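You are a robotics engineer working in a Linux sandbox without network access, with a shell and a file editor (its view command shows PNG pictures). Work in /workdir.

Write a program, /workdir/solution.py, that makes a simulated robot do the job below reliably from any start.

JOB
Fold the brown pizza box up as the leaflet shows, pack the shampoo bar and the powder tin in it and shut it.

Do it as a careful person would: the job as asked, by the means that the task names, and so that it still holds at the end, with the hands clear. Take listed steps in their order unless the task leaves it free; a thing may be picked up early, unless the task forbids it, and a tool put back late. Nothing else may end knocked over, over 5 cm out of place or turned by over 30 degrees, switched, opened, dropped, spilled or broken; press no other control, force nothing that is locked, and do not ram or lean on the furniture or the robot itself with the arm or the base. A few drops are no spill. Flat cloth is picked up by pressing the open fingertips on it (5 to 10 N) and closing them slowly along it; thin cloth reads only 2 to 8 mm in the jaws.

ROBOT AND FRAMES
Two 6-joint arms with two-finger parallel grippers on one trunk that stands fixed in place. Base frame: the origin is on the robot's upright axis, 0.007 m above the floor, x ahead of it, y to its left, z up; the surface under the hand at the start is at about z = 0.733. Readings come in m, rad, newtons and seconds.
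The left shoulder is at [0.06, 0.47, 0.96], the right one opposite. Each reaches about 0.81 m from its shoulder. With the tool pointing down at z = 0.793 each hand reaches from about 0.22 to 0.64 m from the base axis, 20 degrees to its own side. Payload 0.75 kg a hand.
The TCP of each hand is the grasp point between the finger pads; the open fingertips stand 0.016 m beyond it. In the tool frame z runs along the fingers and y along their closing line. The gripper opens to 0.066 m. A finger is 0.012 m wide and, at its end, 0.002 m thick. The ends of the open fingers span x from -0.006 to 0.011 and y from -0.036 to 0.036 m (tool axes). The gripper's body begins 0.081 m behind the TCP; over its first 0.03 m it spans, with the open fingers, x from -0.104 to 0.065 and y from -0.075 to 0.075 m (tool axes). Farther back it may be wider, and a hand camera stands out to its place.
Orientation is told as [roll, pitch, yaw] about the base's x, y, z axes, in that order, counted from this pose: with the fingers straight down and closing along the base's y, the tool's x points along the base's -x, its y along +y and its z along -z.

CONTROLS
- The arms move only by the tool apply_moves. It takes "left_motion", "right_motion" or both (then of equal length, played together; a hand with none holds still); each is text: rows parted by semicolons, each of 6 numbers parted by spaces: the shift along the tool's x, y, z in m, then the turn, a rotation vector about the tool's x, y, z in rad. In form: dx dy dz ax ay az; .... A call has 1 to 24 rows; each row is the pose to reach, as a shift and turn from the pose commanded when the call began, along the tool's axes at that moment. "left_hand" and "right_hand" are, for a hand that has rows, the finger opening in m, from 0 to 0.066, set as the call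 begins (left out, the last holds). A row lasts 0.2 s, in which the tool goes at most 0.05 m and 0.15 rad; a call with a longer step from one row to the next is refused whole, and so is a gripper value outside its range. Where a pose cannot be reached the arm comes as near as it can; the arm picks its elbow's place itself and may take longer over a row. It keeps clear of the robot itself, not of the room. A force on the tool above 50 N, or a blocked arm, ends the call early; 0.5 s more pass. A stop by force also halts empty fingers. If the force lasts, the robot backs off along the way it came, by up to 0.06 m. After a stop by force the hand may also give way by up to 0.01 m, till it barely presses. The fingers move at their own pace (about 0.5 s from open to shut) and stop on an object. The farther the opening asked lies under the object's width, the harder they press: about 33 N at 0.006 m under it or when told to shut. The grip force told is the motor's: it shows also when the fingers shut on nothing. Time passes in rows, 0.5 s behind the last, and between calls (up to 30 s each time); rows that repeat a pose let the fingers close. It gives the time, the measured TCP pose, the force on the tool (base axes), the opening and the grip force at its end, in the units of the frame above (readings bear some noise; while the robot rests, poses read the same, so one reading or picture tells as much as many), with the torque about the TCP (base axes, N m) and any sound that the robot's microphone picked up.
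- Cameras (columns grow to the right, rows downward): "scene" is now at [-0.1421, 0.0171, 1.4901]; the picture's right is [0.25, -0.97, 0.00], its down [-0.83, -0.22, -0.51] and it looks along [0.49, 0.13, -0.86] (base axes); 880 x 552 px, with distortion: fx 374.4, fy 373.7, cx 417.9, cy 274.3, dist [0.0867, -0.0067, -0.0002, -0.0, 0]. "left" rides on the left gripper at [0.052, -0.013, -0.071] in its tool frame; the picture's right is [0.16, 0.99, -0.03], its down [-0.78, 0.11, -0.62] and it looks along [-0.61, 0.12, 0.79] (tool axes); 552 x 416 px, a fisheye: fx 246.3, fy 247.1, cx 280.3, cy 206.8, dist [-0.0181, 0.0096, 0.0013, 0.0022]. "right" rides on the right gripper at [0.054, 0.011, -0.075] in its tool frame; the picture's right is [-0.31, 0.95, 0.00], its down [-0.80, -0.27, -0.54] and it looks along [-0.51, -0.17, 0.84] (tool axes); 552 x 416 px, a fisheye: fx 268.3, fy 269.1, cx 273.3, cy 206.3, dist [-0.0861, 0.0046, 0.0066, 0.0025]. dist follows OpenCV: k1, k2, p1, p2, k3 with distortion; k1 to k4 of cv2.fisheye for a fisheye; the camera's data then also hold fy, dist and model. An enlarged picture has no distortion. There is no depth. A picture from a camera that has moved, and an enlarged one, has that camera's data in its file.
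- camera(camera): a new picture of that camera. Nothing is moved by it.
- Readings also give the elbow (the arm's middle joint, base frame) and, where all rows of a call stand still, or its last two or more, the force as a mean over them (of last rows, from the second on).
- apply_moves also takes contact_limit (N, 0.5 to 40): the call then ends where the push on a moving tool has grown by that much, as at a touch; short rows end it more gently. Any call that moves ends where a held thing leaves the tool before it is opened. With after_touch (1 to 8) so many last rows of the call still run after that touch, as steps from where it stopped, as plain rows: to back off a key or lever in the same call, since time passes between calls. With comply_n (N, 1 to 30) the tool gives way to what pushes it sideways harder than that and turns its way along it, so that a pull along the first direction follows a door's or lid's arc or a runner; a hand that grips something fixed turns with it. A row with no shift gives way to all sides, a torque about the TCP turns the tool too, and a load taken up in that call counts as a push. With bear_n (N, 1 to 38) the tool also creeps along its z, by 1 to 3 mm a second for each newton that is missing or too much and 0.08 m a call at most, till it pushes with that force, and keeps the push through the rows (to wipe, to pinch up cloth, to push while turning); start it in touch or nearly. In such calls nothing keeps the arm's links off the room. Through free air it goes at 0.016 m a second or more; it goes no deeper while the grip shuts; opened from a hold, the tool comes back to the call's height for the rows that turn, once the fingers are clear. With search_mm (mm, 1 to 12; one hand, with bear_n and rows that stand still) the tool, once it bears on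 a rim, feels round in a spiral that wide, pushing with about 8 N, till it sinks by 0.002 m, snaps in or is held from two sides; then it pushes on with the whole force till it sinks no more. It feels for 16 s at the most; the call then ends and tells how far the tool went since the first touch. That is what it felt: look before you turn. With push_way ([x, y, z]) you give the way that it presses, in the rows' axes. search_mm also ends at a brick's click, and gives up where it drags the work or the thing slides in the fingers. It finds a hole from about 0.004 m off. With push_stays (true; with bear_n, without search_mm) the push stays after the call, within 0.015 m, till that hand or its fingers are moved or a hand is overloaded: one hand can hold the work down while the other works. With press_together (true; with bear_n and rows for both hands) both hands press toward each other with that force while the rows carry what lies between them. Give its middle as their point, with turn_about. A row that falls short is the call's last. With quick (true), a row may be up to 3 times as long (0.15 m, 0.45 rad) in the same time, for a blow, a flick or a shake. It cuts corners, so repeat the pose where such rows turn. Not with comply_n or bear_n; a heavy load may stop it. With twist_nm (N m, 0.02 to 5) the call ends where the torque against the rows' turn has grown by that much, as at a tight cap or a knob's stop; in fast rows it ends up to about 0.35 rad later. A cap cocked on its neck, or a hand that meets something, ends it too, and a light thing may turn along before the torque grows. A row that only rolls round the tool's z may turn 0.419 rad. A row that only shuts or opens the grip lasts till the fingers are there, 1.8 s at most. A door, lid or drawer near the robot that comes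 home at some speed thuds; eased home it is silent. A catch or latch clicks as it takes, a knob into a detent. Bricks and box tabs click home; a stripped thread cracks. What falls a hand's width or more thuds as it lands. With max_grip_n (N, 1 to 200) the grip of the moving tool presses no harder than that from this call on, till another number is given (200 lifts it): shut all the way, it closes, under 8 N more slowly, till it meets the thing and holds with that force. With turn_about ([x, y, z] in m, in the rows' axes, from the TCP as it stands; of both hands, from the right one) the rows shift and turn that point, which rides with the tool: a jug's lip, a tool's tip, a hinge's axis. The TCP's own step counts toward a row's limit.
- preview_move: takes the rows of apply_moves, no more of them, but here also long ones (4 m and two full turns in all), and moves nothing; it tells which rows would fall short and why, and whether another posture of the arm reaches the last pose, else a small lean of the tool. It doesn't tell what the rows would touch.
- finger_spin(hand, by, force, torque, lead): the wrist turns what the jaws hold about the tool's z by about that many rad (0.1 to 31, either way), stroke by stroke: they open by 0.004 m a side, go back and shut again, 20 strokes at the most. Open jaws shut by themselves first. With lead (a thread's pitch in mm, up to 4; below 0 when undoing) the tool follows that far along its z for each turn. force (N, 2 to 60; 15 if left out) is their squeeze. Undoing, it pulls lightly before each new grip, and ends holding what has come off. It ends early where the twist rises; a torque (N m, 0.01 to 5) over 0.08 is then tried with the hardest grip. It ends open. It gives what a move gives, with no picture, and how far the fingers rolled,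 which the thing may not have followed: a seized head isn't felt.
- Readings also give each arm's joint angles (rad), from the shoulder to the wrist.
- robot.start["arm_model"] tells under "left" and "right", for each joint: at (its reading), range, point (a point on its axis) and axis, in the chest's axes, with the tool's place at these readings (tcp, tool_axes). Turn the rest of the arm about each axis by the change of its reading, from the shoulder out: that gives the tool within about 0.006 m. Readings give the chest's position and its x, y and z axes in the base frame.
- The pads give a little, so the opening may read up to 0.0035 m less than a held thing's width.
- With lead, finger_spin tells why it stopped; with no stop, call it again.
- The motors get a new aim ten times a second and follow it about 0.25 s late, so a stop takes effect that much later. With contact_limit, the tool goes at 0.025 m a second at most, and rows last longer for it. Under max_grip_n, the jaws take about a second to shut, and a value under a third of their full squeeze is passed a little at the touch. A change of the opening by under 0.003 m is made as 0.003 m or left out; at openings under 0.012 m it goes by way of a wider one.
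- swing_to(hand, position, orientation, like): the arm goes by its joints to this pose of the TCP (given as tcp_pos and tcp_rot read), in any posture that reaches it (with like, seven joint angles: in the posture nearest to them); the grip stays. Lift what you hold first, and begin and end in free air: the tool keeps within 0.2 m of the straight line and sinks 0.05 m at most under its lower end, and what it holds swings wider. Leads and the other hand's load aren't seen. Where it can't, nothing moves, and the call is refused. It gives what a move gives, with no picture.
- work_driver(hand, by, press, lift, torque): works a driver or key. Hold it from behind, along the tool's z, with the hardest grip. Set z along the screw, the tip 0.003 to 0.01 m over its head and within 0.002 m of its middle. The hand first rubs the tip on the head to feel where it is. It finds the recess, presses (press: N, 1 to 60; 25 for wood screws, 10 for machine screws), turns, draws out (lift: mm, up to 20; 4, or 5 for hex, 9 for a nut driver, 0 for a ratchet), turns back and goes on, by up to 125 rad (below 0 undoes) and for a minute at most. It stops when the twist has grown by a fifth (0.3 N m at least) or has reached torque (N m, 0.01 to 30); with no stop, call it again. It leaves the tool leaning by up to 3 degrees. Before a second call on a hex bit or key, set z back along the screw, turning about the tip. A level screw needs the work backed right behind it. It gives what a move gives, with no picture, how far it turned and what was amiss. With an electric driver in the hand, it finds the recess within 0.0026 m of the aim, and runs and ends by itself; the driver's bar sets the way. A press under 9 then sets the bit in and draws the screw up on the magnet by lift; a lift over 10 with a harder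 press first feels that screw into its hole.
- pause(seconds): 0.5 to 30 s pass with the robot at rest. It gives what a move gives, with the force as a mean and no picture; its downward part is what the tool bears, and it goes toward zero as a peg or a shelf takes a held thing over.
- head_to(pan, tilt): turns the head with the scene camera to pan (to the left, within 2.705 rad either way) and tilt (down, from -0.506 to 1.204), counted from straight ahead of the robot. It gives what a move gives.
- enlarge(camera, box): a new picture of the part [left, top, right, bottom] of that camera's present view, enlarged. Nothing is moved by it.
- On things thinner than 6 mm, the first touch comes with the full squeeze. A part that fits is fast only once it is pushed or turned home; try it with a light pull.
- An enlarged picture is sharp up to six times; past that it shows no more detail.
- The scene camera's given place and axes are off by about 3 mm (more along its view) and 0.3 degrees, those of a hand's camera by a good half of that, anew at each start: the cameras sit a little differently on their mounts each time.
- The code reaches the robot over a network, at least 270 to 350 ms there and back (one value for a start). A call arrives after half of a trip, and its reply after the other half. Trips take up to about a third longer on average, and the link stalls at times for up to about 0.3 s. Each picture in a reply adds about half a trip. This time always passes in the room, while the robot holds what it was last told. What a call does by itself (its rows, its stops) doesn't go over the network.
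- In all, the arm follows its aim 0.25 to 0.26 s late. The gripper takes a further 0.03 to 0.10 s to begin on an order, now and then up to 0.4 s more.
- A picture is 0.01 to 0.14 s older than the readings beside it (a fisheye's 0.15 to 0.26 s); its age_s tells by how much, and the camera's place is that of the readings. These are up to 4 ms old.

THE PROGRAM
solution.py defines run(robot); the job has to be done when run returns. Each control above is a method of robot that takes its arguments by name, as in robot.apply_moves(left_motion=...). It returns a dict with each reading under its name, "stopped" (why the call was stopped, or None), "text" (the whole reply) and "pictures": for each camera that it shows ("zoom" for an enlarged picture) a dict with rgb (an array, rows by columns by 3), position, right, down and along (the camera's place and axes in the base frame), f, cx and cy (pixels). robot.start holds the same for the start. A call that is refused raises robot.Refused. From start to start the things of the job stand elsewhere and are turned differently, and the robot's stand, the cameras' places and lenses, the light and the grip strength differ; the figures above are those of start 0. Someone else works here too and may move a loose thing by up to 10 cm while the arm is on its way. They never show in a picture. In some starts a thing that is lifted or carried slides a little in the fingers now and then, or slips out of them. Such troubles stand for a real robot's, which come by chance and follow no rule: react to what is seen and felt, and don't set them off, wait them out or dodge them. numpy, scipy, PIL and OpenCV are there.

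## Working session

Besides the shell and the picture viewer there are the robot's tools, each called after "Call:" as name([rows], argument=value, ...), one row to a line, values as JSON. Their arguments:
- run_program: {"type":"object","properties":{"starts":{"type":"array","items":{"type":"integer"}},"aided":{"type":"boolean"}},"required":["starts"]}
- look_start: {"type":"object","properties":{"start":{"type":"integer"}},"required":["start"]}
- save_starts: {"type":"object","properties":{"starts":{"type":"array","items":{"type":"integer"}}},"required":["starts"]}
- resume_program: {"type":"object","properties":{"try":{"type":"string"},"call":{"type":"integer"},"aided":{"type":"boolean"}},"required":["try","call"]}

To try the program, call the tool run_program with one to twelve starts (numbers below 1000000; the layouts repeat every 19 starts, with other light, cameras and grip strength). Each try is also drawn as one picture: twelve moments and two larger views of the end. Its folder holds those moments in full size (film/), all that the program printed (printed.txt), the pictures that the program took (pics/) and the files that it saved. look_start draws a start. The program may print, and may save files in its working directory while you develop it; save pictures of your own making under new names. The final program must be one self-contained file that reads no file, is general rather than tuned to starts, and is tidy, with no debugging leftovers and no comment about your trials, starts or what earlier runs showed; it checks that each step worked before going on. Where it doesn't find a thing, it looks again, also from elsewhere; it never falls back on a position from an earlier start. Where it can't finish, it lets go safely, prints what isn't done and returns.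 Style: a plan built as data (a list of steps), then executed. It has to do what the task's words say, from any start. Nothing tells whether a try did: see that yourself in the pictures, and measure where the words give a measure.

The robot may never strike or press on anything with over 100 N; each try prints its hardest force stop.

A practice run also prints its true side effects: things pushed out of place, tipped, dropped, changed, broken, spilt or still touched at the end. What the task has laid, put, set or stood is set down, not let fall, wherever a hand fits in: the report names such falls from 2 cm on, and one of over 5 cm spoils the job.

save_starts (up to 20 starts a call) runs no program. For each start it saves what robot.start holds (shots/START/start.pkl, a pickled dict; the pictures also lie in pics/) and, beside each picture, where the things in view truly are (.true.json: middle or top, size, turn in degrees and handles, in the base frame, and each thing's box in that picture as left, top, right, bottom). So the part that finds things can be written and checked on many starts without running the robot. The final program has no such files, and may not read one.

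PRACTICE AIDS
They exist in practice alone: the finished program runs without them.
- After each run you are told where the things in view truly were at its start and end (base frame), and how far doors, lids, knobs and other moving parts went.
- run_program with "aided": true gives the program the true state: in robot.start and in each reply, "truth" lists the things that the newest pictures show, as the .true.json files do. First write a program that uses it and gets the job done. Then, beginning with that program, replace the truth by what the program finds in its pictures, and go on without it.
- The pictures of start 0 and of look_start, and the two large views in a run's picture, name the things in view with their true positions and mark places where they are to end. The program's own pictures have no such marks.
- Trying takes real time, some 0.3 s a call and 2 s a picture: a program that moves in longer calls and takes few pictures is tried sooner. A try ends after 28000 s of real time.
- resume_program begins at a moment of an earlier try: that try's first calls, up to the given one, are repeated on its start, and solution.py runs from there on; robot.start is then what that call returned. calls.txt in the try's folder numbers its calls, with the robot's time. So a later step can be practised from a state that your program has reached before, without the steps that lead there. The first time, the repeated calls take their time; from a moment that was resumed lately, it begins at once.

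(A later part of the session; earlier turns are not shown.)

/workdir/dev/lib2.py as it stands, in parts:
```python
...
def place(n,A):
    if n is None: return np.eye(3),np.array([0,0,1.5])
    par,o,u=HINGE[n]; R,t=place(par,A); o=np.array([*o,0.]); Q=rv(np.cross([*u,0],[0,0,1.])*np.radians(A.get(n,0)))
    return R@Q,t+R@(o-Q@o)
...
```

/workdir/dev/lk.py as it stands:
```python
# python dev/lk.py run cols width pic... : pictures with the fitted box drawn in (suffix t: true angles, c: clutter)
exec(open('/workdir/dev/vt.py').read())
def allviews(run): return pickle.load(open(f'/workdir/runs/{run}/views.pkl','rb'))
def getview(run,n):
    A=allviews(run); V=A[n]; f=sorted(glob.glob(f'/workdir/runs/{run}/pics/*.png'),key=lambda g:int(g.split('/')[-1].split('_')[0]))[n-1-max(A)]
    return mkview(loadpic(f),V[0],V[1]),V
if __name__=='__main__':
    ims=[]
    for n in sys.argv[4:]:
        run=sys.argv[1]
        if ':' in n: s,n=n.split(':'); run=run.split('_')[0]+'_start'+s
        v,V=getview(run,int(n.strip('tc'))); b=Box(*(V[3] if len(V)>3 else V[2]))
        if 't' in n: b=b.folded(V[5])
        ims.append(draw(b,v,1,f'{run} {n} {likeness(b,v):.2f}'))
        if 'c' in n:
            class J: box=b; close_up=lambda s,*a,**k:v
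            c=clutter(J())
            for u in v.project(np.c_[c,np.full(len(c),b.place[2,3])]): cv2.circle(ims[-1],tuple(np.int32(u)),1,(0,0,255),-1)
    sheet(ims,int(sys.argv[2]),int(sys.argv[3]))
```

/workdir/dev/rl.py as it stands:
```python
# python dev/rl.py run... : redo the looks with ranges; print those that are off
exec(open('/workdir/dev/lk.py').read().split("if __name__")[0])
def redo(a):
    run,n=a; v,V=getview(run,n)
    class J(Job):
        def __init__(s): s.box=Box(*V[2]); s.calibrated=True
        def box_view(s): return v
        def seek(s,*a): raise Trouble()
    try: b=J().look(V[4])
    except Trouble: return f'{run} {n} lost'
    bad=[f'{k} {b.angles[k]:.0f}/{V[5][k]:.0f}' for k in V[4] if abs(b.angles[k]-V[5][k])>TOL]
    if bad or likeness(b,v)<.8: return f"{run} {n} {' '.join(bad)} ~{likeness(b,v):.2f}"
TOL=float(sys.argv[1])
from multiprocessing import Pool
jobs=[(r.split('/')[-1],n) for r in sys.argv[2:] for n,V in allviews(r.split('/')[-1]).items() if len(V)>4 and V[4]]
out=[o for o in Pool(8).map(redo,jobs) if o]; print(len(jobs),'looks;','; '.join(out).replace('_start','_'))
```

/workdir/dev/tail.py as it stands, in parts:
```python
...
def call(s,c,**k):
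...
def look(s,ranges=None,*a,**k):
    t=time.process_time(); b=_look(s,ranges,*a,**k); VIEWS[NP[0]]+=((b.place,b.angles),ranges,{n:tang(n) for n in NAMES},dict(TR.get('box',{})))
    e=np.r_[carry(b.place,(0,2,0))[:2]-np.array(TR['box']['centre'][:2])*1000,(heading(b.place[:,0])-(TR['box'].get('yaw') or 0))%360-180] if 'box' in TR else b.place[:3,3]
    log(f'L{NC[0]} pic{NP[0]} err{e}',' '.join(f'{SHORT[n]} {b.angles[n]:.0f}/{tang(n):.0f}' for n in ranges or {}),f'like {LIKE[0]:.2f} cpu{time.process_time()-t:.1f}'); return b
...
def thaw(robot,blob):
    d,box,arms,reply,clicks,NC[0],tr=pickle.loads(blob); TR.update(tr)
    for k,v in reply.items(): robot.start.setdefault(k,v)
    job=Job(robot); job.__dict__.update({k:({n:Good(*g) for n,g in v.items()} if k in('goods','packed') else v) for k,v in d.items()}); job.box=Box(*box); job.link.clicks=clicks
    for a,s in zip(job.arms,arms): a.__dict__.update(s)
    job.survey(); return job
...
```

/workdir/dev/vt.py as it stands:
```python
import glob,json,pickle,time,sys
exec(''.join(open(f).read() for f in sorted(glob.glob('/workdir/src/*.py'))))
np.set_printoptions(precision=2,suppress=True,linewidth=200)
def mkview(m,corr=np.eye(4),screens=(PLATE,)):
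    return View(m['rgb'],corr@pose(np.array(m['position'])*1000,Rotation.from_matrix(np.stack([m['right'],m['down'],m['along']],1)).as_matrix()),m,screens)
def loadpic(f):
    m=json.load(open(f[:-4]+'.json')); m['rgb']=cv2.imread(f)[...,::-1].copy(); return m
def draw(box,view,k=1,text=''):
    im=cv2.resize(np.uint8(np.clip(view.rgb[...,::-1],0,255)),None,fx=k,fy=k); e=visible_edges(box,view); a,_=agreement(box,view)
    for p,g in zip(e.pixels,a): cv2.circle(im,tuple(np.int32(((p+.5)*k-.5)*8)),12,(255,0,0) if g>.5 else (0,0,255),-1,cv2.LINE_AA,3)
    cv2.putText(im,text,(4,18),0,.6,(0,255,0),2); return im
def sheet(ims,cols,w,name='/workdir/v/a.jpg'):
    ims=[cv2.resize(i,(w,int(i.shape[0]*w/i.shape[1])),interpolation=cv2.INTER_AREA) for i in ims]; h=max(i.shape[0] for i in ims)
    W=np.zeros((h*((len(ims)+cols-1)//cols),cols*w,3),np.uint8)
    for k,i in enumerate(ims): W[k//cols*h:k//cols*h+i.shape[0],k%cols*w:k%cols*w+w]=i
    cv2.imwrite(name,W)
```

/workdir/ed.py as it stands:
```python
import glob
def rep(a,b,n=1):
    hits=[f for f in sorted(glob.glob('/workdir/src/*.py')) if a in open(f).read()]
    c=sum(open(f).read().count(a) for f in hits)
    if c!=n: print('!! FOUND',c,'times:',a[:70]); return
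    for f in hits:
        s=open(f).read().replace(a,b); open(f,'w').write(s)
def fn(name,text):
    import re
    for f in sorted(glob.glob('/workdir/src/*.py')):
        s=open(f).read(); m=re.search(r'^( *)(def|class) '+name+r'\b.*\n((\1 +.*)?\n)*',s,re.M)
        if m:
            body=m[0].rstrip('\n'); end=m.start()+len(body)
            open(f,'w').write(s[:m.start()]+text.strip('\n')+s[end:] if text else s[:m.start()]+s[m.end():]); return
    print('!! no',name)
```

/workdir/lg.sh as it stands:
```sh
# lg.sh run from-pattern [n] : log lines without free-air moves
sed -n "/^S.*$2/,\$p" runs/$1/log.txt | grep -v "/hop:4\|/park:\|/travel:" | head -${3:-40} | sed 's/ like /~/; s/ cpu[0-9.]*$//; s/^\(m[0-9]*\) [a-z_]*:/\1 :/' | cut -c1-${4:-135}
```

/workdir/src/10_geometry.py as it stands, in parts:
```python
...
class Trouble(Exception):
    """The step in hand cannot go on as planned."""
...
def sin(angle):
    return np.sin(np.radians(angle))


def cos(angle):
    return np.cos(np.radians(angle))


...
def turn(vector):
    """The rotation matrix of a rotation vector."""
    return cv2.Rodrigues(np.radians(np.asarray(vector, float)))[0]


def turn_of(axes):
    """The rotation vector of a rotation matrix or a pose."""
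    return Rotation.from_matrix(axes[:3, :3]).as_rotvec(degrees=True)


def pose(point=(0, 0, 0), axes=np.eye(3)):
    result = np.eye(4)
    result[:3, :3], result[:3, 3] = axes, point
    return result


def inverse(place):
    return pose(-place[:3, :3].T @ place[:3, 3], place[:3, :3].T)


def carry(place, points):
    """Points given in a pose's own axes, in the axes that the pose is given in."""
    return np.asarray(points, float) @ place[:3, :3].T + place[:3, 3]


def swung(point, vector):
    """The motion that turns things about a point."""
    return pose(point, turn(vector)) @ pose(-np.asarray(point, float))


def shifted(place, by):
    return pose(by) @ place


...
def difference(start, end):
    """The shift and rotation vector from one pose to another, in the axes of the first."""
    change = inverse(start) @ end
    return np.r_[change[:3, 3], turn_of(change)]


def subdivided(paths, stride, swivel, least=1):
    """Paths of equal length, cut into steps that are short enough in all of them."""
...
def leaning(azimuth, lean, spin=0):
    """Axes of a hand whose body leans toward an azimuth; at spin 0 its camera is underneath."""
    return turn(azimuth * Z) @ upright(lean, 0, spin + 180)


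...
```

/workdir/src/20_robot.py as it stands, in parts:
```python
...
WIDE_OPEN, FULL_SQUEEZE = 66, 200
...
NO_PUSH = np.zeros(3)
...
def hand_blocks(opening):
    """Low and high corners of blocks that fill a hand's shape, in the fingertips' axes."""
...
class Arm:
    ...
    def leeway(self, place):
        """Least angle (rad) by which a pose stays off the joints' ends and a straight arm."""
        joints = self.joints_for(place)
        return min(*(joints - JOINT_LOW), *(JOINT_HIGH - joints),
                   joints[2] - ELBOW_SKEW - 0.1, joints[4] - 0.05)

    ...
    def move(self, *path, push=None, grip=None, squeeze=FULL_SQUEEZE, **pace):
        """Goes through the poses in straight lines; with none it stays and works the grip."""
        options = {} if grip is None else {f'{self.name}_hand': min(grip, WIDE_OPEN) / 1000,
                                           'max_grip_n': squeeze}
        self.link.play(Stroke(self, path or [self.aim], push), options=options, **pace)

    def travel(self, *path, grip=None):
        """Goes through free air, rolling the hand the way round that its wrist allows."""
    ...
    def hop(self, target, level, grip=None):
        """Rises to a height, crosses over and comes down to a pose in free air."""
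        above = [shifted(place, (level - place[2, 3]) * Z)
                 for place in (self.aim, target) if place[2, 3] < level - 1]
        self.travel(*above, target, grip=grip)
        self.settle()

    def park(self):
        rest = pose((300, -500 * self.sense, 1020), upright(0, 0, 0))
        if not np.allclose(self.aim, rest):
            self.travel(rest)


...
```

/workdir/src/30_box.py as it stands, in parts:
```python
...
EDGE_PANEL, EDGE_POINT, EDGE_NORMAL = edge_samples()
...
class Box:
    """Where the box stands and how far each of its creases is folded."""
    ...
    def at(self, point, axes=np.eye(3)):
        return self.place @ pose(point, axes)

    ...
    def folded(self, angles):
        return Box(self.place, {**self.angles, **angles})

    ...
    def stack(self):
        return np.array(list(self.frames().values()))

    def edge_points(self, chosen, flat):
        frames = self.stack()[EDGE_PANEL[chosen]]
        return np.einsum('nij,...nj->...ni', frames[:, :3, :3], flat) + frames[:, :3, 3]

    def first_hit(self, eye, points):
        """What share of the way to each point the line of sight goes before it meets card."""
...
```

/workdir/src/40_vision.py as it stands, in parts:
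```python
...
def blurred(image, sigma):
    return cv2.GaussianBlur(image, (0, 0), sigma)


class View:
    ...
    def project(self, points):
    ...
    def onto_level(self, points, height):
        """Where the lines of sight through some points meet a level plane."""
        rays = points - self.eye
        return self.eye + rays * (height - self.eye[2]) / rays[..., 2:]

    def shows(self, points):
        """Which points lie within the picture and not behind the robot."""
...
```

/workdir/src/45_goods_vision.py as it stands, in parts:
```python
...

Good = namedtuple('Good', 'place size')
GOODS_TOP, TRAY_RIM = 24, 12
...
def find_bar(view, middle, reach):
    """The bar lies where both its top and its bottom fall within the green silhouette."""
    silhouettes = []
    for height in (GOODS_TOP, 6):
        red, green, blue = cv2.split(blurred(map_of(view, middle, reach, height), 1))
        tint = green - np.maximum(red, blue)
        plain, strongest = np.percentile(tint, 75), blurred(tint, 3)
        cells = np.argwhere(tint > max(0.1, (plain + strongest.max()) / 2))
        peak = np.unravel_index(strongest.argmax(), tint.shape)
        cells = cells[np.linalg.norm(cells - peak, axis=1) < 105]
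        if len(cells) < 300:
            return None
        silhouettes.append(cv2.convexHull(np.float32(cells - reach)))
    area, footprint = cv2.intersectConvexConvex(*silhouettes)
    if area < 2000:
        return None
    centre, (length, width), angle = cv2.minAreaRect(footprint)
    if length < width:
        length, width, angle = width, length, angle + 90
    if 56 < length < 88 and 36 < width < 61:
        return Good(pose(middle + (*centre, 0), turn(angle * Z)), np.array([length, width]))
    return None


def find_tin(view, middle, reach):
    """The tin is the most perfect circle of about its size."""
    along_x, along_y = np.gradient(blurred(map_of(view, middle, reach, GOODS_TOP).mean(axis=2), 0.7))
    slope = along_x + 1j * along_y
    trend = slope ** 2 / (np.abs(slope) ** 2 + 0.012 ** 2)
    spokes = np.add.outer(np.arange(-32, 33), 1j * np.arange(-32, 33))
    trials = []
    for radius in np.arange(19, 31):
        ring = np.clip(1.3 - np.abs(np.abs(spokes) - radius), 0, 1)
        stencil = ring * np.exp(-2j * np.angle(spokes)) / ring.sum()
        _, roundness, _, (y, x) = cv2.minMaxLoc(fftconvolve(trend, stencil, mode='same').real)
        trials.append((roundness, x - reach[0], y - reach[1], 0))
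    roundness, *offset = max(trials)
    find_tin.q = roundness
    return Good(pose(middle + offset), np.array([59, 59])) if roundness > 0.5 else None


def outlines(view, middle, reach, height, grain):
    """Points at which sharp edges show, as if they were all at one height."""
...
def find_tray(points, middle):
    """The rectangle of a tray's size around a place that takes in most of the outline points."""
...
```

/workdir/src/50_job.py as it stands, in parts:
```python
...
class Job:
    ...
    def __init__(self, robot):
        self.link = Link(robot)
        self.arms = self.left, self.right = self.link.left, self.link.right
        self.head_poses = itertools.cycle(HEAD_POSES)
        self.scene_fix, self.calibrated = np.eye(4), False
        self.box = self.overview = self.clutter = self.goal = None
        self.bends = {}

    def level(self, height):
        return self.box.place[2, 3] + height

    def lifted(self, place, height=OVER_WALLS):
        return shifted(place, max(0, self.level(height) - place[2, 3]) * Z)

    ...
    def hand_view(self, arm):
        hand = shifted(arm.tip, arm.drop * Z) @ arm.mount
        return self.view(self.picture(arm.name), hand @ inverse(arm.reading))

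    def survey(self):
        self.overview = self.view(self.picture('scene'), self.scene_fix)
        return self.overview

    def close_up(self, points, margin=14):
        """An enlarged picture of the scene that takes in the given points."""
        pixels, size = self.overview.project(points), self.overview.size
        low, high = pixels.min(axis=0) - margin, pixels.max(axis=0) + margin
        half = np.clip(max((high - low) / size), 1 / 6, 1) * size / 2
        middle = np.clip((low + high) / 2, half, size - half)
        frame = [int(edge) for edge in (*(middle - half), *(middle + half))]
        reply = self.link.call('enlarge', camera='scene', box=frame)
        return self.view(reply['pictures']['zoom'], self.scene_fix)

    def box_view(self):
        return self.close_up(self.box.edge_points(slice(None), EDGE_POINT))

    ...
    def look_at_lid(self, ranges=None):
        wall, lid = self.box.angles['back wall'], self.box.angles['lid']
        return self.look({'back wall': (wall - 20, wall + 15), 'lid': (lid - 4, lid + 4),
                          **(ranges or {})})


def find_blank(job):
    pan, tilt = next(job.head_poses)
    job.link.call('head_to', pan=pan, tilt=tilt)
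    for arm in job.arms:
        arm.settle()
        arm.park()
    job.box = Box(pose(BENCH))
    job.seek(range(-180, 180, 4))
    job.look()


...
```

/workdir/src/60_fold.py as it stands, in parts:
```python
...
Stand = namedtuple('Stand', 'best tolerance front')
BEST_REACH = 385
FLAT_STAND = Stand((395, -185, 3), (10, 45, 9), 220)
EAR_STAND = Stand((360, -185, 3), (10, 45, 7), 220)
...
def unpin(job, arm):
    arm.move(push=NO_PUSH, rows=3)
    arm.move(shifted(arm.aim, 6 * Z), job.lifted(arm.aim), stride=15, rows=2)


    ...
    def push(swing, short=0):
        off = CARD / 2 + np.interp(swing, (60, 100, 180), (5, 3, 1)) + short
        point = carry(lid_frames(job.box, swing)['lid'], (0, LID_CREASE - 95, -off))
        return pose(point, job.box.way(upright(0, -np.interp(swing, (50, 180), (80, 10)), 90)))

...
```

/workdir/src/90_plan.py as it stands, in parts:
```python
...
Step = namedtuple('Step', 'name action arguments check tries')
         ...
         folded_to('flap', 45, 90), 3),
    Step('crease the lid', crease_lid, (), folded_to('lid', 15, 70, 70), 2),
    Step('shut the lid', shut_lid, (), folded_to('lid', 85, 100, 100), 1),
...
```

```bash
cd /workdir && python - <<'E'
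from ed import *
rep("    find_tin.q = roundness\n","")
rep("np.array([59, 59])) if roundness > 0.5 else None","np.array([59, 59])) if roundness > 0.62 else None")
rep("np.array([length, width]))\n    return None","np.array([length, width]) + 3)\n    return None")
rep("Good = namedtuple('Good', 'place size')","Thing = namedtuple('Thing', 'place size')")
rep("Good(","Thing(",3)
rep("BEST_REACH = 385\n","")
rep("        self.bends = {}\n","        self.bends, self.goods = {}, {}\n")
E
sed -i 's/Good(\*g)/Thing(*g)/' dev/tail.py
cat > src/70_pack.py <<'E'
# -------------------------------------------------------------------------------------- packing
# A grasp is the hand's pose in a good's axes; a slot is a good's x and y in the box's axes.

Kind = namedtuple('Kind', 'finder turns slots')
GOODS = {
    'bar': Kind(find_bar, (0, 180), list(itertools.product((-25, 25), (12, -6, -24)))),
    'tin': Kind(find_tin, range(0, 360, 15), list(itertools.product((-33, 33), (22, 5, -15, -34))))}
ROOM_INSIDE = ((-72, -73), (72, 62))
CARRYING = 70


def rim(thing, height):
    """Points round a thing at some height; one as wide as it is long is round."""
    ring = np.stack([cos(np.arange(0, 360, 3)), sin(np.arange(0, 360, 3))], axis=1)
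    if thing.size[0] > thing.size[1]:
        ring /= np.abs(ring).max(axis=1, keepdims=True)
    return carry(thing.place, np.insert(ring * thing.size / 2, 2, height, axis=1))


def find_goods(job):
    """Looks for both goods all over the bench, then closely where each seems to be."""
    job.goods = {}
    for y in (150, -150):
        middle, reach = np.array([440, y, job.level(0)]), np.array([250, 330])
        view = job.close_up(middle + np.r_[reach, 0] * [(-1, -1, 0), (-1, 1, 0), (1, 0, 0)], 4)
        for name, kind in GOODS.items():
            rough = None if name in job.goods else kind.finder(view, middle, reach)
            if rough is not None:
                close = kind.finder(job.close_up(rim(rough, 0)), rough.place[:3, 3], (70, 70))
                job.goods.update({} if close is None else {name: close})
        if len(job.goods) == len(GOODS):
            return


def obstacles(job, name):
    """Points on top of what may be in the hand's way: box, tray, other good and tall clutter."""
    middle, reach = job.goods[name].place[:3, 3], np.array([195, 195])
    view = job.close_up(middle + np.r_[reach, 0] * [(-1, -1, 0), (-1, 1, 0), (1, 0, 0)], 4)
    points = off_box(job, view, outlines(view, middle, reach, TRAY_RIM, 1.5))
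    tray = find_tray(points, middle)
    beyond = (np.abs(carry(inverse(tray.place), points)[:, :2]) > tray.size / 2 + 20).any(axis=1)
    return np.vstack([job.box.edge_points(slice(None), EDGE_POINT), rim(tray, TRAY_RIM),
                      *(points[beyond][::12] + height * Z for height in (35, 70)),
                      *(rim(good, GOODS_TOP) for other, good in job.goods.items() if other != name)])


def free_slots(job, name):
    others = [rim(good, 0) for other, good in job.goods.items() if other != name]
    return [slot for slot in GOODS[name].slots if all(
        np.linalg.norm(points - carry(job.box.place, (*slot, 0)), axis=1).min() > 28
        for points in others)]


def plan_carry(job, name):
    """The hand, its grasp and the good's pose in the box that leave most room all the way."""
    good, turns, points = job.goods[name], GOODS[name].turns, obstacles(job, name)
    low, high = hand_blocks(min(good.size[1] + 10, WIDE_OPEN))

    def ease(arm, place):
        """1 where joints and hand have all the room they need, 0 where either has none."""
        room = min(1, arm.leeway(place) / 0.15)
        if room < 0:
            return room - 10
        local = carry(inverse(place), points)[:, None]
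        return min(room, np.maximum(low - local, local - high).max(axis=2).min() / 6)

    def best(arm, places, count=12):
        return sorted(((ease(arm, place), place) for place in places), key=lambda e: -e[0])[:count]

    plans = []
    for arm, lean, height in itertools.product(job.arms, (0, 14, -14, 25, -25, 35, -35), (9, 16)):
        grasps = [pose(height * Z, leaning(angle, lean)) for angle in turns]
        picks = best(arm, [good.place @ grasp for grasp in grasps])
        puts = best(arm, [job.box.at((*slot, 0), turn(90 * Z)) @ grasp for grasp in grasps
                          for slot in free_slots(job, name) if picks[0][0] > -10])
        for (at_pick, pick), (at_put, put) in itertools.product(picks, puts):
            swing = abs(turn_of(put @ inverse(pick))[2])
            plans.append((min(at_pick, at_put) - (swing + 3 * abs(lean)) / 900 - height / 14,
                          arm, pick, put))
    for merit, arm, pick, put in sorted(plans, key=lambda plan: -plan[0]):
        way = subdivided([[job.lifted(place, CARRYING) for place in (pick, put)]], 30, 5)[0]
        if merit > -5 and min(map(arm.leeway, way)) > 0.03:
            return arm, inverse(good.place) @ pick, inverse(job.box.place) @ put
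    raise Trouble(f'neither hand can carry the {name} to the box')


def set_down(job, arm, place):
    arm.move(job.lifted(place, CARRYING), stride=15)
    arm.move(shifted(place, 8 * Z), place, stride=12, rows=3)
    arm.move(push=-2 * Z, rows=2)
    arm.move(grip=arm.opening + 9, push=NO_PUSH, rows=3)
    arm.move(job.lifted(arm.aim), stride=15)


def clear_view(job):
    for arm in job.arms:
        if arm.push.any():
            unpin(job, arm)
        if arm.aim[2, 3] < job.level(230):
            arm.travel(job.lifted(arm.aim, 230))
        arm.park()


def pack(job, name):
    """Takes a good from wherever it lies and sets it down in the box."""
    clear_view(job)
    job.look_at_lid()
    find_goods(job)
    if name not in job.goods:
        job.turn_head()
        raise Trouble(f'the {name} is not in sight')
    arm, grasp, put = plan_carry(job, name)
    good = job.goods[name]
    arm.hop(job.lifted(good.place @ grasp, CARRYING), job.level(230), good.size[1] + 14)
    seen = GOODS[name].finder(job.hand_view(arm), good.place[:3, 3], (70, 70))
    if seen is None or np.linalg.norm(seen.place[:3, 3] - good.place[:3, 3]) > 15:
        raise Trouble(f'the {name} is no longer where it was')
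    pick = min((seen.place @ swung((0, 0, 0), angle * Z) @ grasp for angle in (0, 180)),
               key=lambda place: np.linalg.norm(difference(arm.aim, place)[3:]))
    arm.move(job.lifted(pick, CARRYING), shifted(pick, 20 * Z), pick, stride=12)
    arm.move(grip=0, squeeze=15, rows=6)
    if abs(arm.opening - seen.size[1]) > 14:
        raise Trouble(f'the {name} is not between the fingers')
    width, home = arm.opening, pick
    try:
        arm.move(job.lifted(pick, CARRYING), job.lifted(job.box.place @ put, CARRYING), stride=20)
        put = job.look().place @ put
        home = put if arm.leeway(put) > 0 else pick
    finally:
        if arm.opening > width - 12:
            set_down(job, arm, home)


def packed(name):
    """A check that a good lies in the box, clear of the lid's way and leaving room for the next."""
    def check(job):
        clear_view(job)
        job.look()
        find_goods(job)
        if name not in job.goods:
            return False
        outline = carry(inverse(job.box.place), rim(job.goods[name], 0))[:, :2]
        return (np.clip(outline, *ROOM_INSIDE) == outline).all() and bool(free_slots(job, 'tin'))
    return check


E
python - <<'E'
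from ed import *
fn('clutter','''
def off_box(job, view, points):
    """Those of some points on one level that belong neither to the box nor to the robot."""
    outline = view.onto_level(job.box.edge_points(slice(None), EDGE_POINT), points[:, 2].mean())
    return points[(cKDTree(outline).query(points)[0] > 14) & view.shows(points - 14 * X)
                  & np.isinf(job.box.first_hit(view.eye, points))]


def clutter(job):
    """Points (x, y) on the outlines of all else that is on the bench, and of the bench itself."""
    middle, reach = np.array([440, -180, job.level(0)]), np.array([201, 480])
    view = job.close_up_around(middle, reach)
    points = off_box(job, view, outlines(view, middle, reach, 0, 3))
    return points[cKDTree(points).query_ball_point(points, 25, return_length=True) > 20, :2]
''')
rep("job.close_up(middle + np.r_[reach, 0] * [(-1, -1, 0), (-1, 1, 0), (1, 0, 0)], 4)","job.close_up_around(middle, reach)",2)
rep('''    def box_view(self):''','''    def close_up_around(self, middle, reach):
        return self.close_up(middle + np.r_[reach, 0] * [(-1, -1, 0), (-1, 1, 0), (1, 0, 0)], 4)

    def box_view(self):''')
rep('''    def close_up(self''','''    def turn_head(self):
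        pan, tilt = next(self.head_poses)
        self.link.call('head_to', pan=pan, tilt=tilt)
        self.survey()

    def close_up(self''')
rep('''    pan, tilt = next(job.head_poses)
    job.link.call('head_to', pan=pan, tilt=tilt)
    for arm''','''    job.turn_head()
    for arm''')
rep("""    Step('crease the lid',""","""    *(Step(f'pack the {name}', pack, (name,), packed(name), 6) for name in GOODS),
    Step('crease the lid',""")
E
grep -n "^L" runs/050_start2/log.txt | grep "/" | cut -c1-90 | head -40
```

```text
30:L190 pic8 err[-2.4  1.4  0.4] fs 73/76 like 0.98 cpu0.6
46:L206 pic10 err[-1.6  1.7 -0.3] fs 75/78 like 0.98 cpu0.5
50:L209 pic11 err[-1.6  1.7 -0.3] ns 0/0 like 0.91 cpu0.2
58:L217 pic12 err[-1.7  1.9 -0.2] ns 7/7 like 0.86 cpu0.2
66:L225 pic13 err[-1.4  1.8 -0. ] ns 20/21 like 0.83 cpu0.2
74:L233 pic14 err[-2.   1.6  0.5] ns 31/32 like 0.81 cpu0.3
79:L238 pic15 err[-1.7  1.7 -0.4] ns 88/83 like 0.77 cpu0.5
85:L244 pic16 err[-1.7  1.2  0.2] ns 60/70 like 0.90 cpu0.5
102:L260 pic18 err[-2.   1.6  0.4] ns 60/78 like 0.91 cpu0.5
118:L276 pic20 err[-2.   1.4  0.3] ns 79/79 like 0.87 cpu0.6
153:L310 pic28 err[-1.1  1.3 -0. ] ffe 85/80 like 0.86 cpu0.5
167:L323 pic30 err[-1.9  1.2 -0. ] fbe 79/81 like 0.85 cpu0.5
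195:L350 pic33 err[-1.8  1.  -0. ] nfe 82/80 like 0.89 cpu0.6
210:L364 pic35 err[-1.7  1.  -0. ] nbe 79/80 like 0.87 cpu0.6
233:L392 pic43 err[-2.1  1.2 -0.2] roll -1/0 like 0.72 cpu0.3
245:L404 pic45 err[-1.9  1.3  0.1] roll 0/2 like 0.72 cpu0.3
```

```bash
cd /workdir && cat > /tmp/m.py <<'E'
exec(open('/workdir/dev/lk.py').read().split("if __name__")[0])
ims=[]
for run,n in (('050_start2',16),('050_start2',18),('050_start2',20)):
    v,V=getview(run,n); b=Box(*V[3]).folded(V[5])
    c=np.int32(v.project(carry(b.place,(-90,0,25)))); sl=(slice(c[1]-55,c[1]+55),slice(c[0]-210,c[0]+210))
    a=np.uint8(v.rgb[...,::-1])[sl]; br=cv2.cvtColor(np.uint8(np.clip(v.brown*600,0,255)),cv2.COLOR_GRAY2BGR)[sl]
    ims+=[a,br,draw(b,v)[sl]]
sheet(ims,3,520)
E
python /tmp/m.py
```

```text
(no output)
```

View /workdir/v/a.jpg

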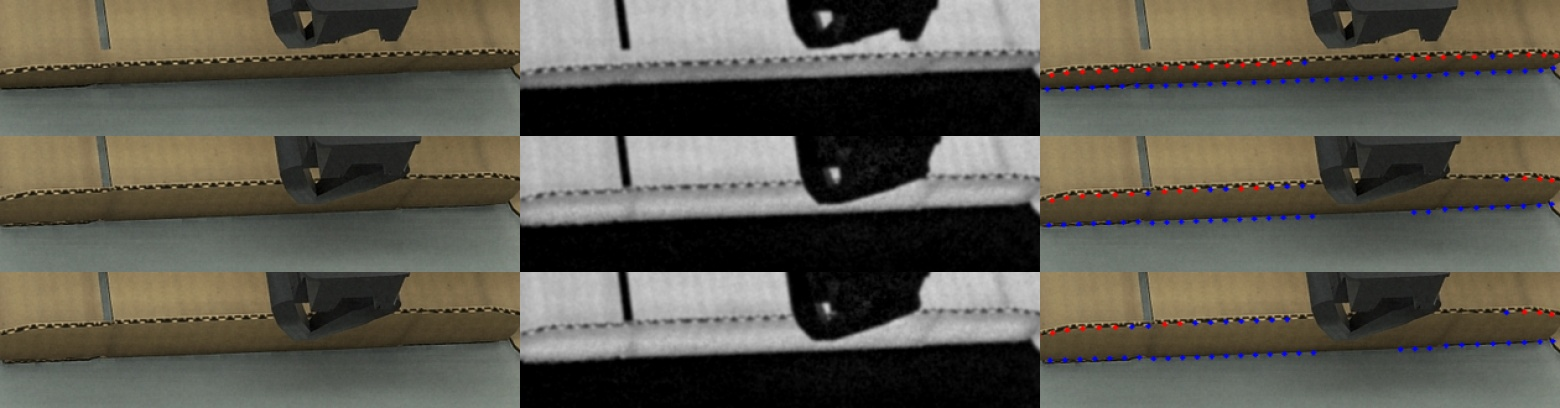

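```bash
cd /workdir && R="runs/045_start4 runs/046_start2 runs/046_start4 runs/047_start2 runs/048_start2 runs/049_start2 runs/050_start2"; python dev/rl.py 2.5 $R; for k in 5 7; do python - <<E
from ed import *
import re
s=open('src/40_vision.py').read()
s=re.sub(r"        red, _, blue = cv2.split\(.*\n", "        red, _, blue = cv2.split(blurred(cv2.morphologyEx(self.rgb, cv2.MORPH_OPEN, np.ones(($k, $k))), 0.7))\n", s)
open('src/40_vision.py','w').write(s)
E
echo k$k; python dev/rl.py 2.5 $R; done
```

```text
92 looks; 045_4 44 far side 125/130 ~0.87; 045_4 46 far side 7/75 ~0.92; 045_4 47 far side 8/75 ~0.91; 045_4 48 far side 9/75 ~0.91; 045_4 49 far side 9/75 ~0.91; 045_4 50 far side 10/75 ~0.91; 045_4 51 far side 10/75 ~0.91; 045_4 52 far side 11/75 ~0.91; 045_4 53 far side 12/75 ~0.91; 045_4 54 far side 12/75 ~0.90; 045_4 55 far side 13/75 ~0.91; 045_4 56 far side 13/75 ~0.90; 046_2 41 far side 84/86 ~0.98; 046_2 46 far side 79/82 ~0.97; 046_4 33 far side 13/69 ~0.94; 046_4 34 far side 14/69 ~0.94; 046_4 35 far side 15/69 ~0.94; 046_4 36 far side 15/69 ~0.94; 046_4 37 far side 16/69 ~0.94; 046_4 38 far side 16/69 ~0.94; 046_4 39 far side 17/68 ~0.94; 046_4 40 far side 17/69 ~0.95; 046_4 41 far side 17/69 ~0.94; 046_4 42 far side 18/69 ~0.94; 046_4 43 far side 18/69 ~0.94; 046_4 44 far side 18/69 ~0.95; 046_4 45 far side 19/69 ~0.95; 046_4 46 far side 19/69 ~0.95; 046_4 47 far side 19/69 ~0.95; 046_4 48 far side 19/69 ~0.94; 046_4 49 far side 20/69 ~0.94; 046_4 50 far side 20/69 ~0.94; 048_2 40 far side 81/87 ~0.98; 048_2 49 far side 83/86 ~0.86; 048_2 52  ~0.77; 048_2 55  ~0.78; 048_2 59  ~0.77; 050_2 8 far side 73/76 ~0.98; 050_2 15 near side 90/83 ~0.76; 050_2 16 near side 60/70 ~0.90; 050_2 18 near side 60/78 ~0.91; 050_2 28 far front ear 85/80 ~0.86; 050_2 43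  ~0.72; 050_2 45  ~0.71
k5
92 looks; 045_4 44 far side 125/130 ~0.88; 045_4 46 far side 7/75 ~0.89; 045_4 47 far side 8/75 ~0.89; 045_4 48 far side 8/75 ~0.88; 045_4 49 far side 9/75 ~0.89; 045_4 50 far side 10/75 ~0.88; 045_4 51 far side 10/75 ~0.89; 045_4 52 far side 11/75 ~0.89; 045_4 53 far side 12/75 ~0.89; 045_4 54 far side 12/75 ~0.89; 045_4 55 far side 12/75 ~0.90; 045_4 56 far side 13/75 ~0.89; 046_2 41 far side 84/86 ~0.98; 046_4 33 far side 13/69 ~0.91; 046_4 34 far side 14/69 ~0.92; 046_4 35 far side 14/69 ~0.92; 046_4 36 far side 15/69 ~0.91; 046_4 37 far side 15/69 ~0.92; 046_4 38 far side 16/69 ~0.91; 046_4 39 far side 17/68 ~0.92; 046_4 40 far side 17/69 ~0.92; 046_4 41 far side 17/69 ~0.92; 046_4 42 far side 17/69 ~0.92; 046_4 43 far side 18/69 ~0.92; 046_4 44 far side 18/69 ~0.92; 046_4 45 far side 19/69 ~0.92; 046_4 46 far side 19/69 ~0.92; 046_4 47 far side 19/69 ~0.92; 046_4 48 far side 19/69 ~0.91; 046_4 49 far side 19/69 ~0.92; 046_4 50 far side 20/69 ~0.92; 048_2 40 far side 82/87 ~0.98; 048_2 52  ~0.77; 048_2 55  ~0.78; 048_2 59  ~0.77; 050_2 14  ~0.80; 050_2 16 near side 60/70 ~0.89; 050_2 28 far front ear 85/80 ~0.90; 050_2 43  ~0.74; 050_2 45  ~0.74
k7
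92 looks; 045_4 44 far side 125/130 ~0.87; 045_4 46 far side 7/75 ~0.89; 045_4 47 far side 8/75 ~0.88; 045_4 48 far side 9/75 ~0.88; 045_4 49 far side 9/75 ~0.88; 045_4 50 far side 10/75 ~0.88; 045_4 51 far side 10/75 ~0.88; 045_4 52 far side 11/75 ~0.89; 045_4 53 far side 12/75 ~0.88; 045_4 54 far side 12/75 ~0.89; 045_4 55 far side 12/75 ~0.90; 045_4 56 far side 12/75 ~0.88; 046_4 33 far side 13/69 ~0.91; 046_4 34 far side 14/69 ~0.91; 046_4 35 far side 14/69 ~0.91; 046_4 36 far side 15/69 ~0.91; 046_4 37 far side 15/69 ~0.91; 046_4 38 far side 16/69 ~0.91; 046_4 39 far side 17/68 ~0.92; 046_4 40 far side 17/69 ~0.92; 046_4 41 far side 17/69 ~0.91; 046_4 42 far side 17/69 ~0.91; 046_4 43 far side 18/69 ~0.91; 046_4 44 far side 18/69 ~0.92; 046_4 45 far side 19/69 ~0.91; 046_4 46 far side 19/69 ~0.91; 046_4 47 far side 19/69 ~0.91; 046_4 48 far side 19/69 ~0.91; 046_4 49 far side 19/69 ~0.91; 046_4 50 far side 20/69 ~0.92; 048_2 40 far side 82/87 ~0.98; 048_2 52  ~0.77; 048_2 55  ~0.77; 048_2 59  ~0.77; 050_2 14  ~0.79; 050_2 16 near side 60/70 ~0.89; 050_2 28 far front ear 85/80 ~0.92; 050_2 43  ~0.74; 050_2 45  ~0.74
```

```bash
cd /workdir && python - <<'E'
from ed import *
rep("        red, _, blue = cv2.split(blurred(cv2.morphologyEx(self.rgb, cv2.MORPH_OPEN, np.ones((7, 7))), 0.7))\n",
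"""        flute = np.ones((1 + 2 * int(lens['f'] / 650),) * 2)
        red, _, blue = cv2.split(blurred(cv2.morphologyEx(self.rgb, cv2.MORPH_OPEN, flute), 0.7))
""")
E
sh lg.sh 050_start2 curl 36 150; grep -n "raise the far" -A28 runs/048_start2/log.txt | grep "pry:1[2-9]\|pry:2" | cut -c1-150 | head -14
```

```text
S364 t713 curl the front edge | [ 381. -148.  741.] -169.0 fs=78 ns=80 ffe=80 nfe=80 fbe=81 nbe=80
m365 :3/unpin:1 l [24 164.5 3.5] e[1.1 -1.2 0.5] w55.9 F[0 0 -3]
m366 :3/unpin:2 l [20.4 164.7 78.2] e[-2.6 -1 -1.8] w55.9 F[-1 1 -4]
m369 :5/hop:5 r [0.9 156.5 25.4] e[0.9 0.1 -4.6] w58.3 F[-7 -12 2]
m376 :4 l [49 652.1 274 ] e[1.6 0.9 -5.5] w66.0 F[-4 -1 -3]
m377 :4 r [0.7 156.9 24.1] e[-0.6 1.5 -5.9] w66.0 F[5 10 -1]
m378 :6 r [-1.6 156.1 93 ] e[-2.9 0.7 -2 ] w66.0 F[0 0 -4]
m382 :5/hop:5 r [-1.6 157.9 31.3] e[-1.6 1.5 1.3] w58.0 F[-5 -9 1]
L383 pic42 err[-1.6  1.  -0. ] ~0.61
m384 :7/pry:12 r [2.4 152.2 9.5] e[2.4 -4.2 -0.9] w58.0 F[-6 -12 1]
m385 :7/pry:13 r [1.9 152.4 1.6] e[1.9 -4 0.1] w58.0 F[-5 -12 3]
m386 :7/pry:14 r [2.1 152.9 1.4] e[2.1 -3.5 -0.1] w57.0 F[1 0 27]
m387 :7/pry:15 r [1.6 153.4 1.7] e[1.6 1 0 ] w51.5 F[6 13 16]
m388 :7/pry:20 r [-0.9 148.6 11.9] e[-0.9 -4.7 -0.7] w49.0 F[6 9 15] roll=13 box[382 -150 741 -168]
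m389 :7/pry:24 r [1.2 156 11.3] e[1.2 -3.4 -0.1] w62.1 F[-5 -8 1] roll=0 box[382 -153 741 -168]
m390 :7/pry:26 r [1.9 157.9 14.7] e[1.9 -2.3 -0.3] w62.1 F[-5 -11 1]
m391 :8 r [2.2 157.1 77 ] e[2.2 -3.1 -3 ] w62.1 F[0 -1 -4]
L392 pic43 err[-2.1  1.2 -0.2] roll -1/0~0.72
m394 :5/hop:5 r [0.7 153.9 28.4] e[0.7 -2.5 -1.6] w58.0 F[-6 -11 2]
L395 pic44 err[-2.   1.2 -0.2] ~0.63
m396 :7/pry:12 r [1.1 155.7 11.1] e[1.1 -0.7 0.6] w58.0 F[-6 -11 1]
m397 :7/pry:13 r [1.4 156 2.8] e[1.4 -0.4 1.3] w58.0 F[-6 -9 2]
m398 :7/pry:14 r [1.5 156.2 1 ] e[1.5 -0.3 -0.4] w57.1 F[0 -3 30]
m399 :7/pry:15 r [1.1 154.8 1.6] e[1.1 2.4 -0.1] w49.6 F[4 10 16] box[381 -151 741 -168]
m400 :7/pry:20 r [-3.5 149.4 11.5] e[-3.5 -3 -0.8] w43.3 F[5 9 16] roll=12 box[382 -157 741 -167]
m401 :7/pry:24 r [0.8 158.4 14.2] e[0.8 -0 3 ] w59.3 F[-6 -10 2] roll=2 box[382 -162 741 -167]
m402 :7/pry:26 r [1 159.1 15.5] e[1 -0.1 0.5] w59.3 F[-5 -11 2]
m403 :8 r [1.3 158.9 78.8] e[1.3 -0.3 -1.2] w59.3 F[-1 0 -4]
L404 pic45 err[-1.9  1.3  0.1] roll 0/2~0.72
m405 :25/_run_code:23 l [74.1 664.5 274 ] e[1.8 0.9 -5.5] w66.0 F[-4 -1 -3]
m406 :25/_run_code:23 r [7.7 169 82.3] e[2.1 1.2 2.3] w66.0 F[5 8 -2]
m407 :25/_run_code:23 r [6.2 168 142.8] e[0.7 0.1 -2.2] w66.0 F[-1 0 -4]
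m408 :25/_run_code:23 r [6.2 168 142.9] e[0.7 0.1 -2.1] w66.0 F[0 -2 -4]
m409 :25/_run_code:23 r [-160.1 -309.1 279.3] e[-5 1.1 -0.1] w66.0 F[-2 1 -3]
S409 t799 end | [ 382. -162.  741.] -167.0 fs=78 ns=79 ffe=80 nfe=80 fbe=80 nbe=80 roll=2 cpu 16
70-m94 raise_side:7/pry:12 r [107.3 -2 11.6] e[0.9 -2 1.2] w62.1 F[-9 -6 3]
71-m95 raise_side:7/pry:13 r [109 -0.7 3.7] e[2.5 -0.7 2.3] w62.1 F[-5 -2 2]
72-m96 raise_side:7/pry:14 r [109.5 -1.6 1.7] e[3 -1.6 0.4] w61.2 F[0 3 27]
73-m97 raise_side:7/pry:15 r [107.2 -1.6 2.2] e[4.8 -1.6 0.6] w50.8 F[11 6 15] box[406 -169 741 174]
74-m98 raise_side:7/pry:20 r [86 -4.7 3.1] e[-15 -4.7 -9.4] w0.0 F[1 4 15] box[408 -169 741 172]
75-m99 raise_side:7/pry:24 r [108.2 -2.3 13.3] e[1.1 -2.3 2 ] w61.2 F[-7 -6 2] box[398 -171 741 173]
76-m100 raise_side:7/pry:26 r [109.4 -3.2 16 ] e[1.5 -3.2 1 ] w61.2 F[-9 -6 1]
78-m102 raise_side:7/pry:12 r [108.5 -2.4 11.7] e[2 -2.4 1.3] w61.2 F[1 2 1]
79-m103 raise_side:7/pry:13 r [108 -2.8 2.4] e[1.6 -2.8 1 ] w61.2 F[-2 0 2]
80-m104 raise_side:7/pry:14 r [108.6 -2.9 1.4] e[2.2 -2.9 0 ] w60.5 F[-7 -3 28]
81-m105 raise_side:7/pry:15 r [107.7 -2.9 2.1] e[5.2 -2.9 0.5] w50.8 F[11 6 15] box[401 -171 741 172]
82-m106 raise_side:7/pry:20 r [87.9 -6.1 3.1] e[-13.2 -6.1 -9.4] w0.0 F[1 4 13] box[401 -173 741 172]
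83-m107 raise_side:7/pry:24 r [110.1 -1 17.8] e[3 -1 6.4] w60.7 F[-8 -5 2] box[387 -172 741 172]
84-m108 raise_side:7/pry:26 r [108.7 -2.6 15.1] e[0.8 -2.6 0.1] w60.7 F[-8 -5 2]
```

```bash
cd /workdir && R="runs/045_start4 runs/046_start2 runs/046_start4 runs/047_start2 runs/048_start2 runs/049_start2 runs/050_start2"; sed "s/b=J().look(V\[4\])/b=J().look({k:(0,110) if 'side' in k else r for k,r in V[4].items()})/" dev/rl.py > /tmp/rl2.py; python /tmp/rl2.py 3 $R
```

```text
92 looks; 045_4 44 far side 114/130 ~0.84; 048_2 40 far side 82/87 ~0.98; 048_2 52  ~0.77; 048_2 55  ~0.78; 048_2 59  ~0.77; 050_2 14  ~0.80; 050_2 16 near side 60/70 ~0.89; 050_2 28 far front ear 85/80 ~0.90; 050_2 43  ~0.74; 050_2 45  ~0.74
```

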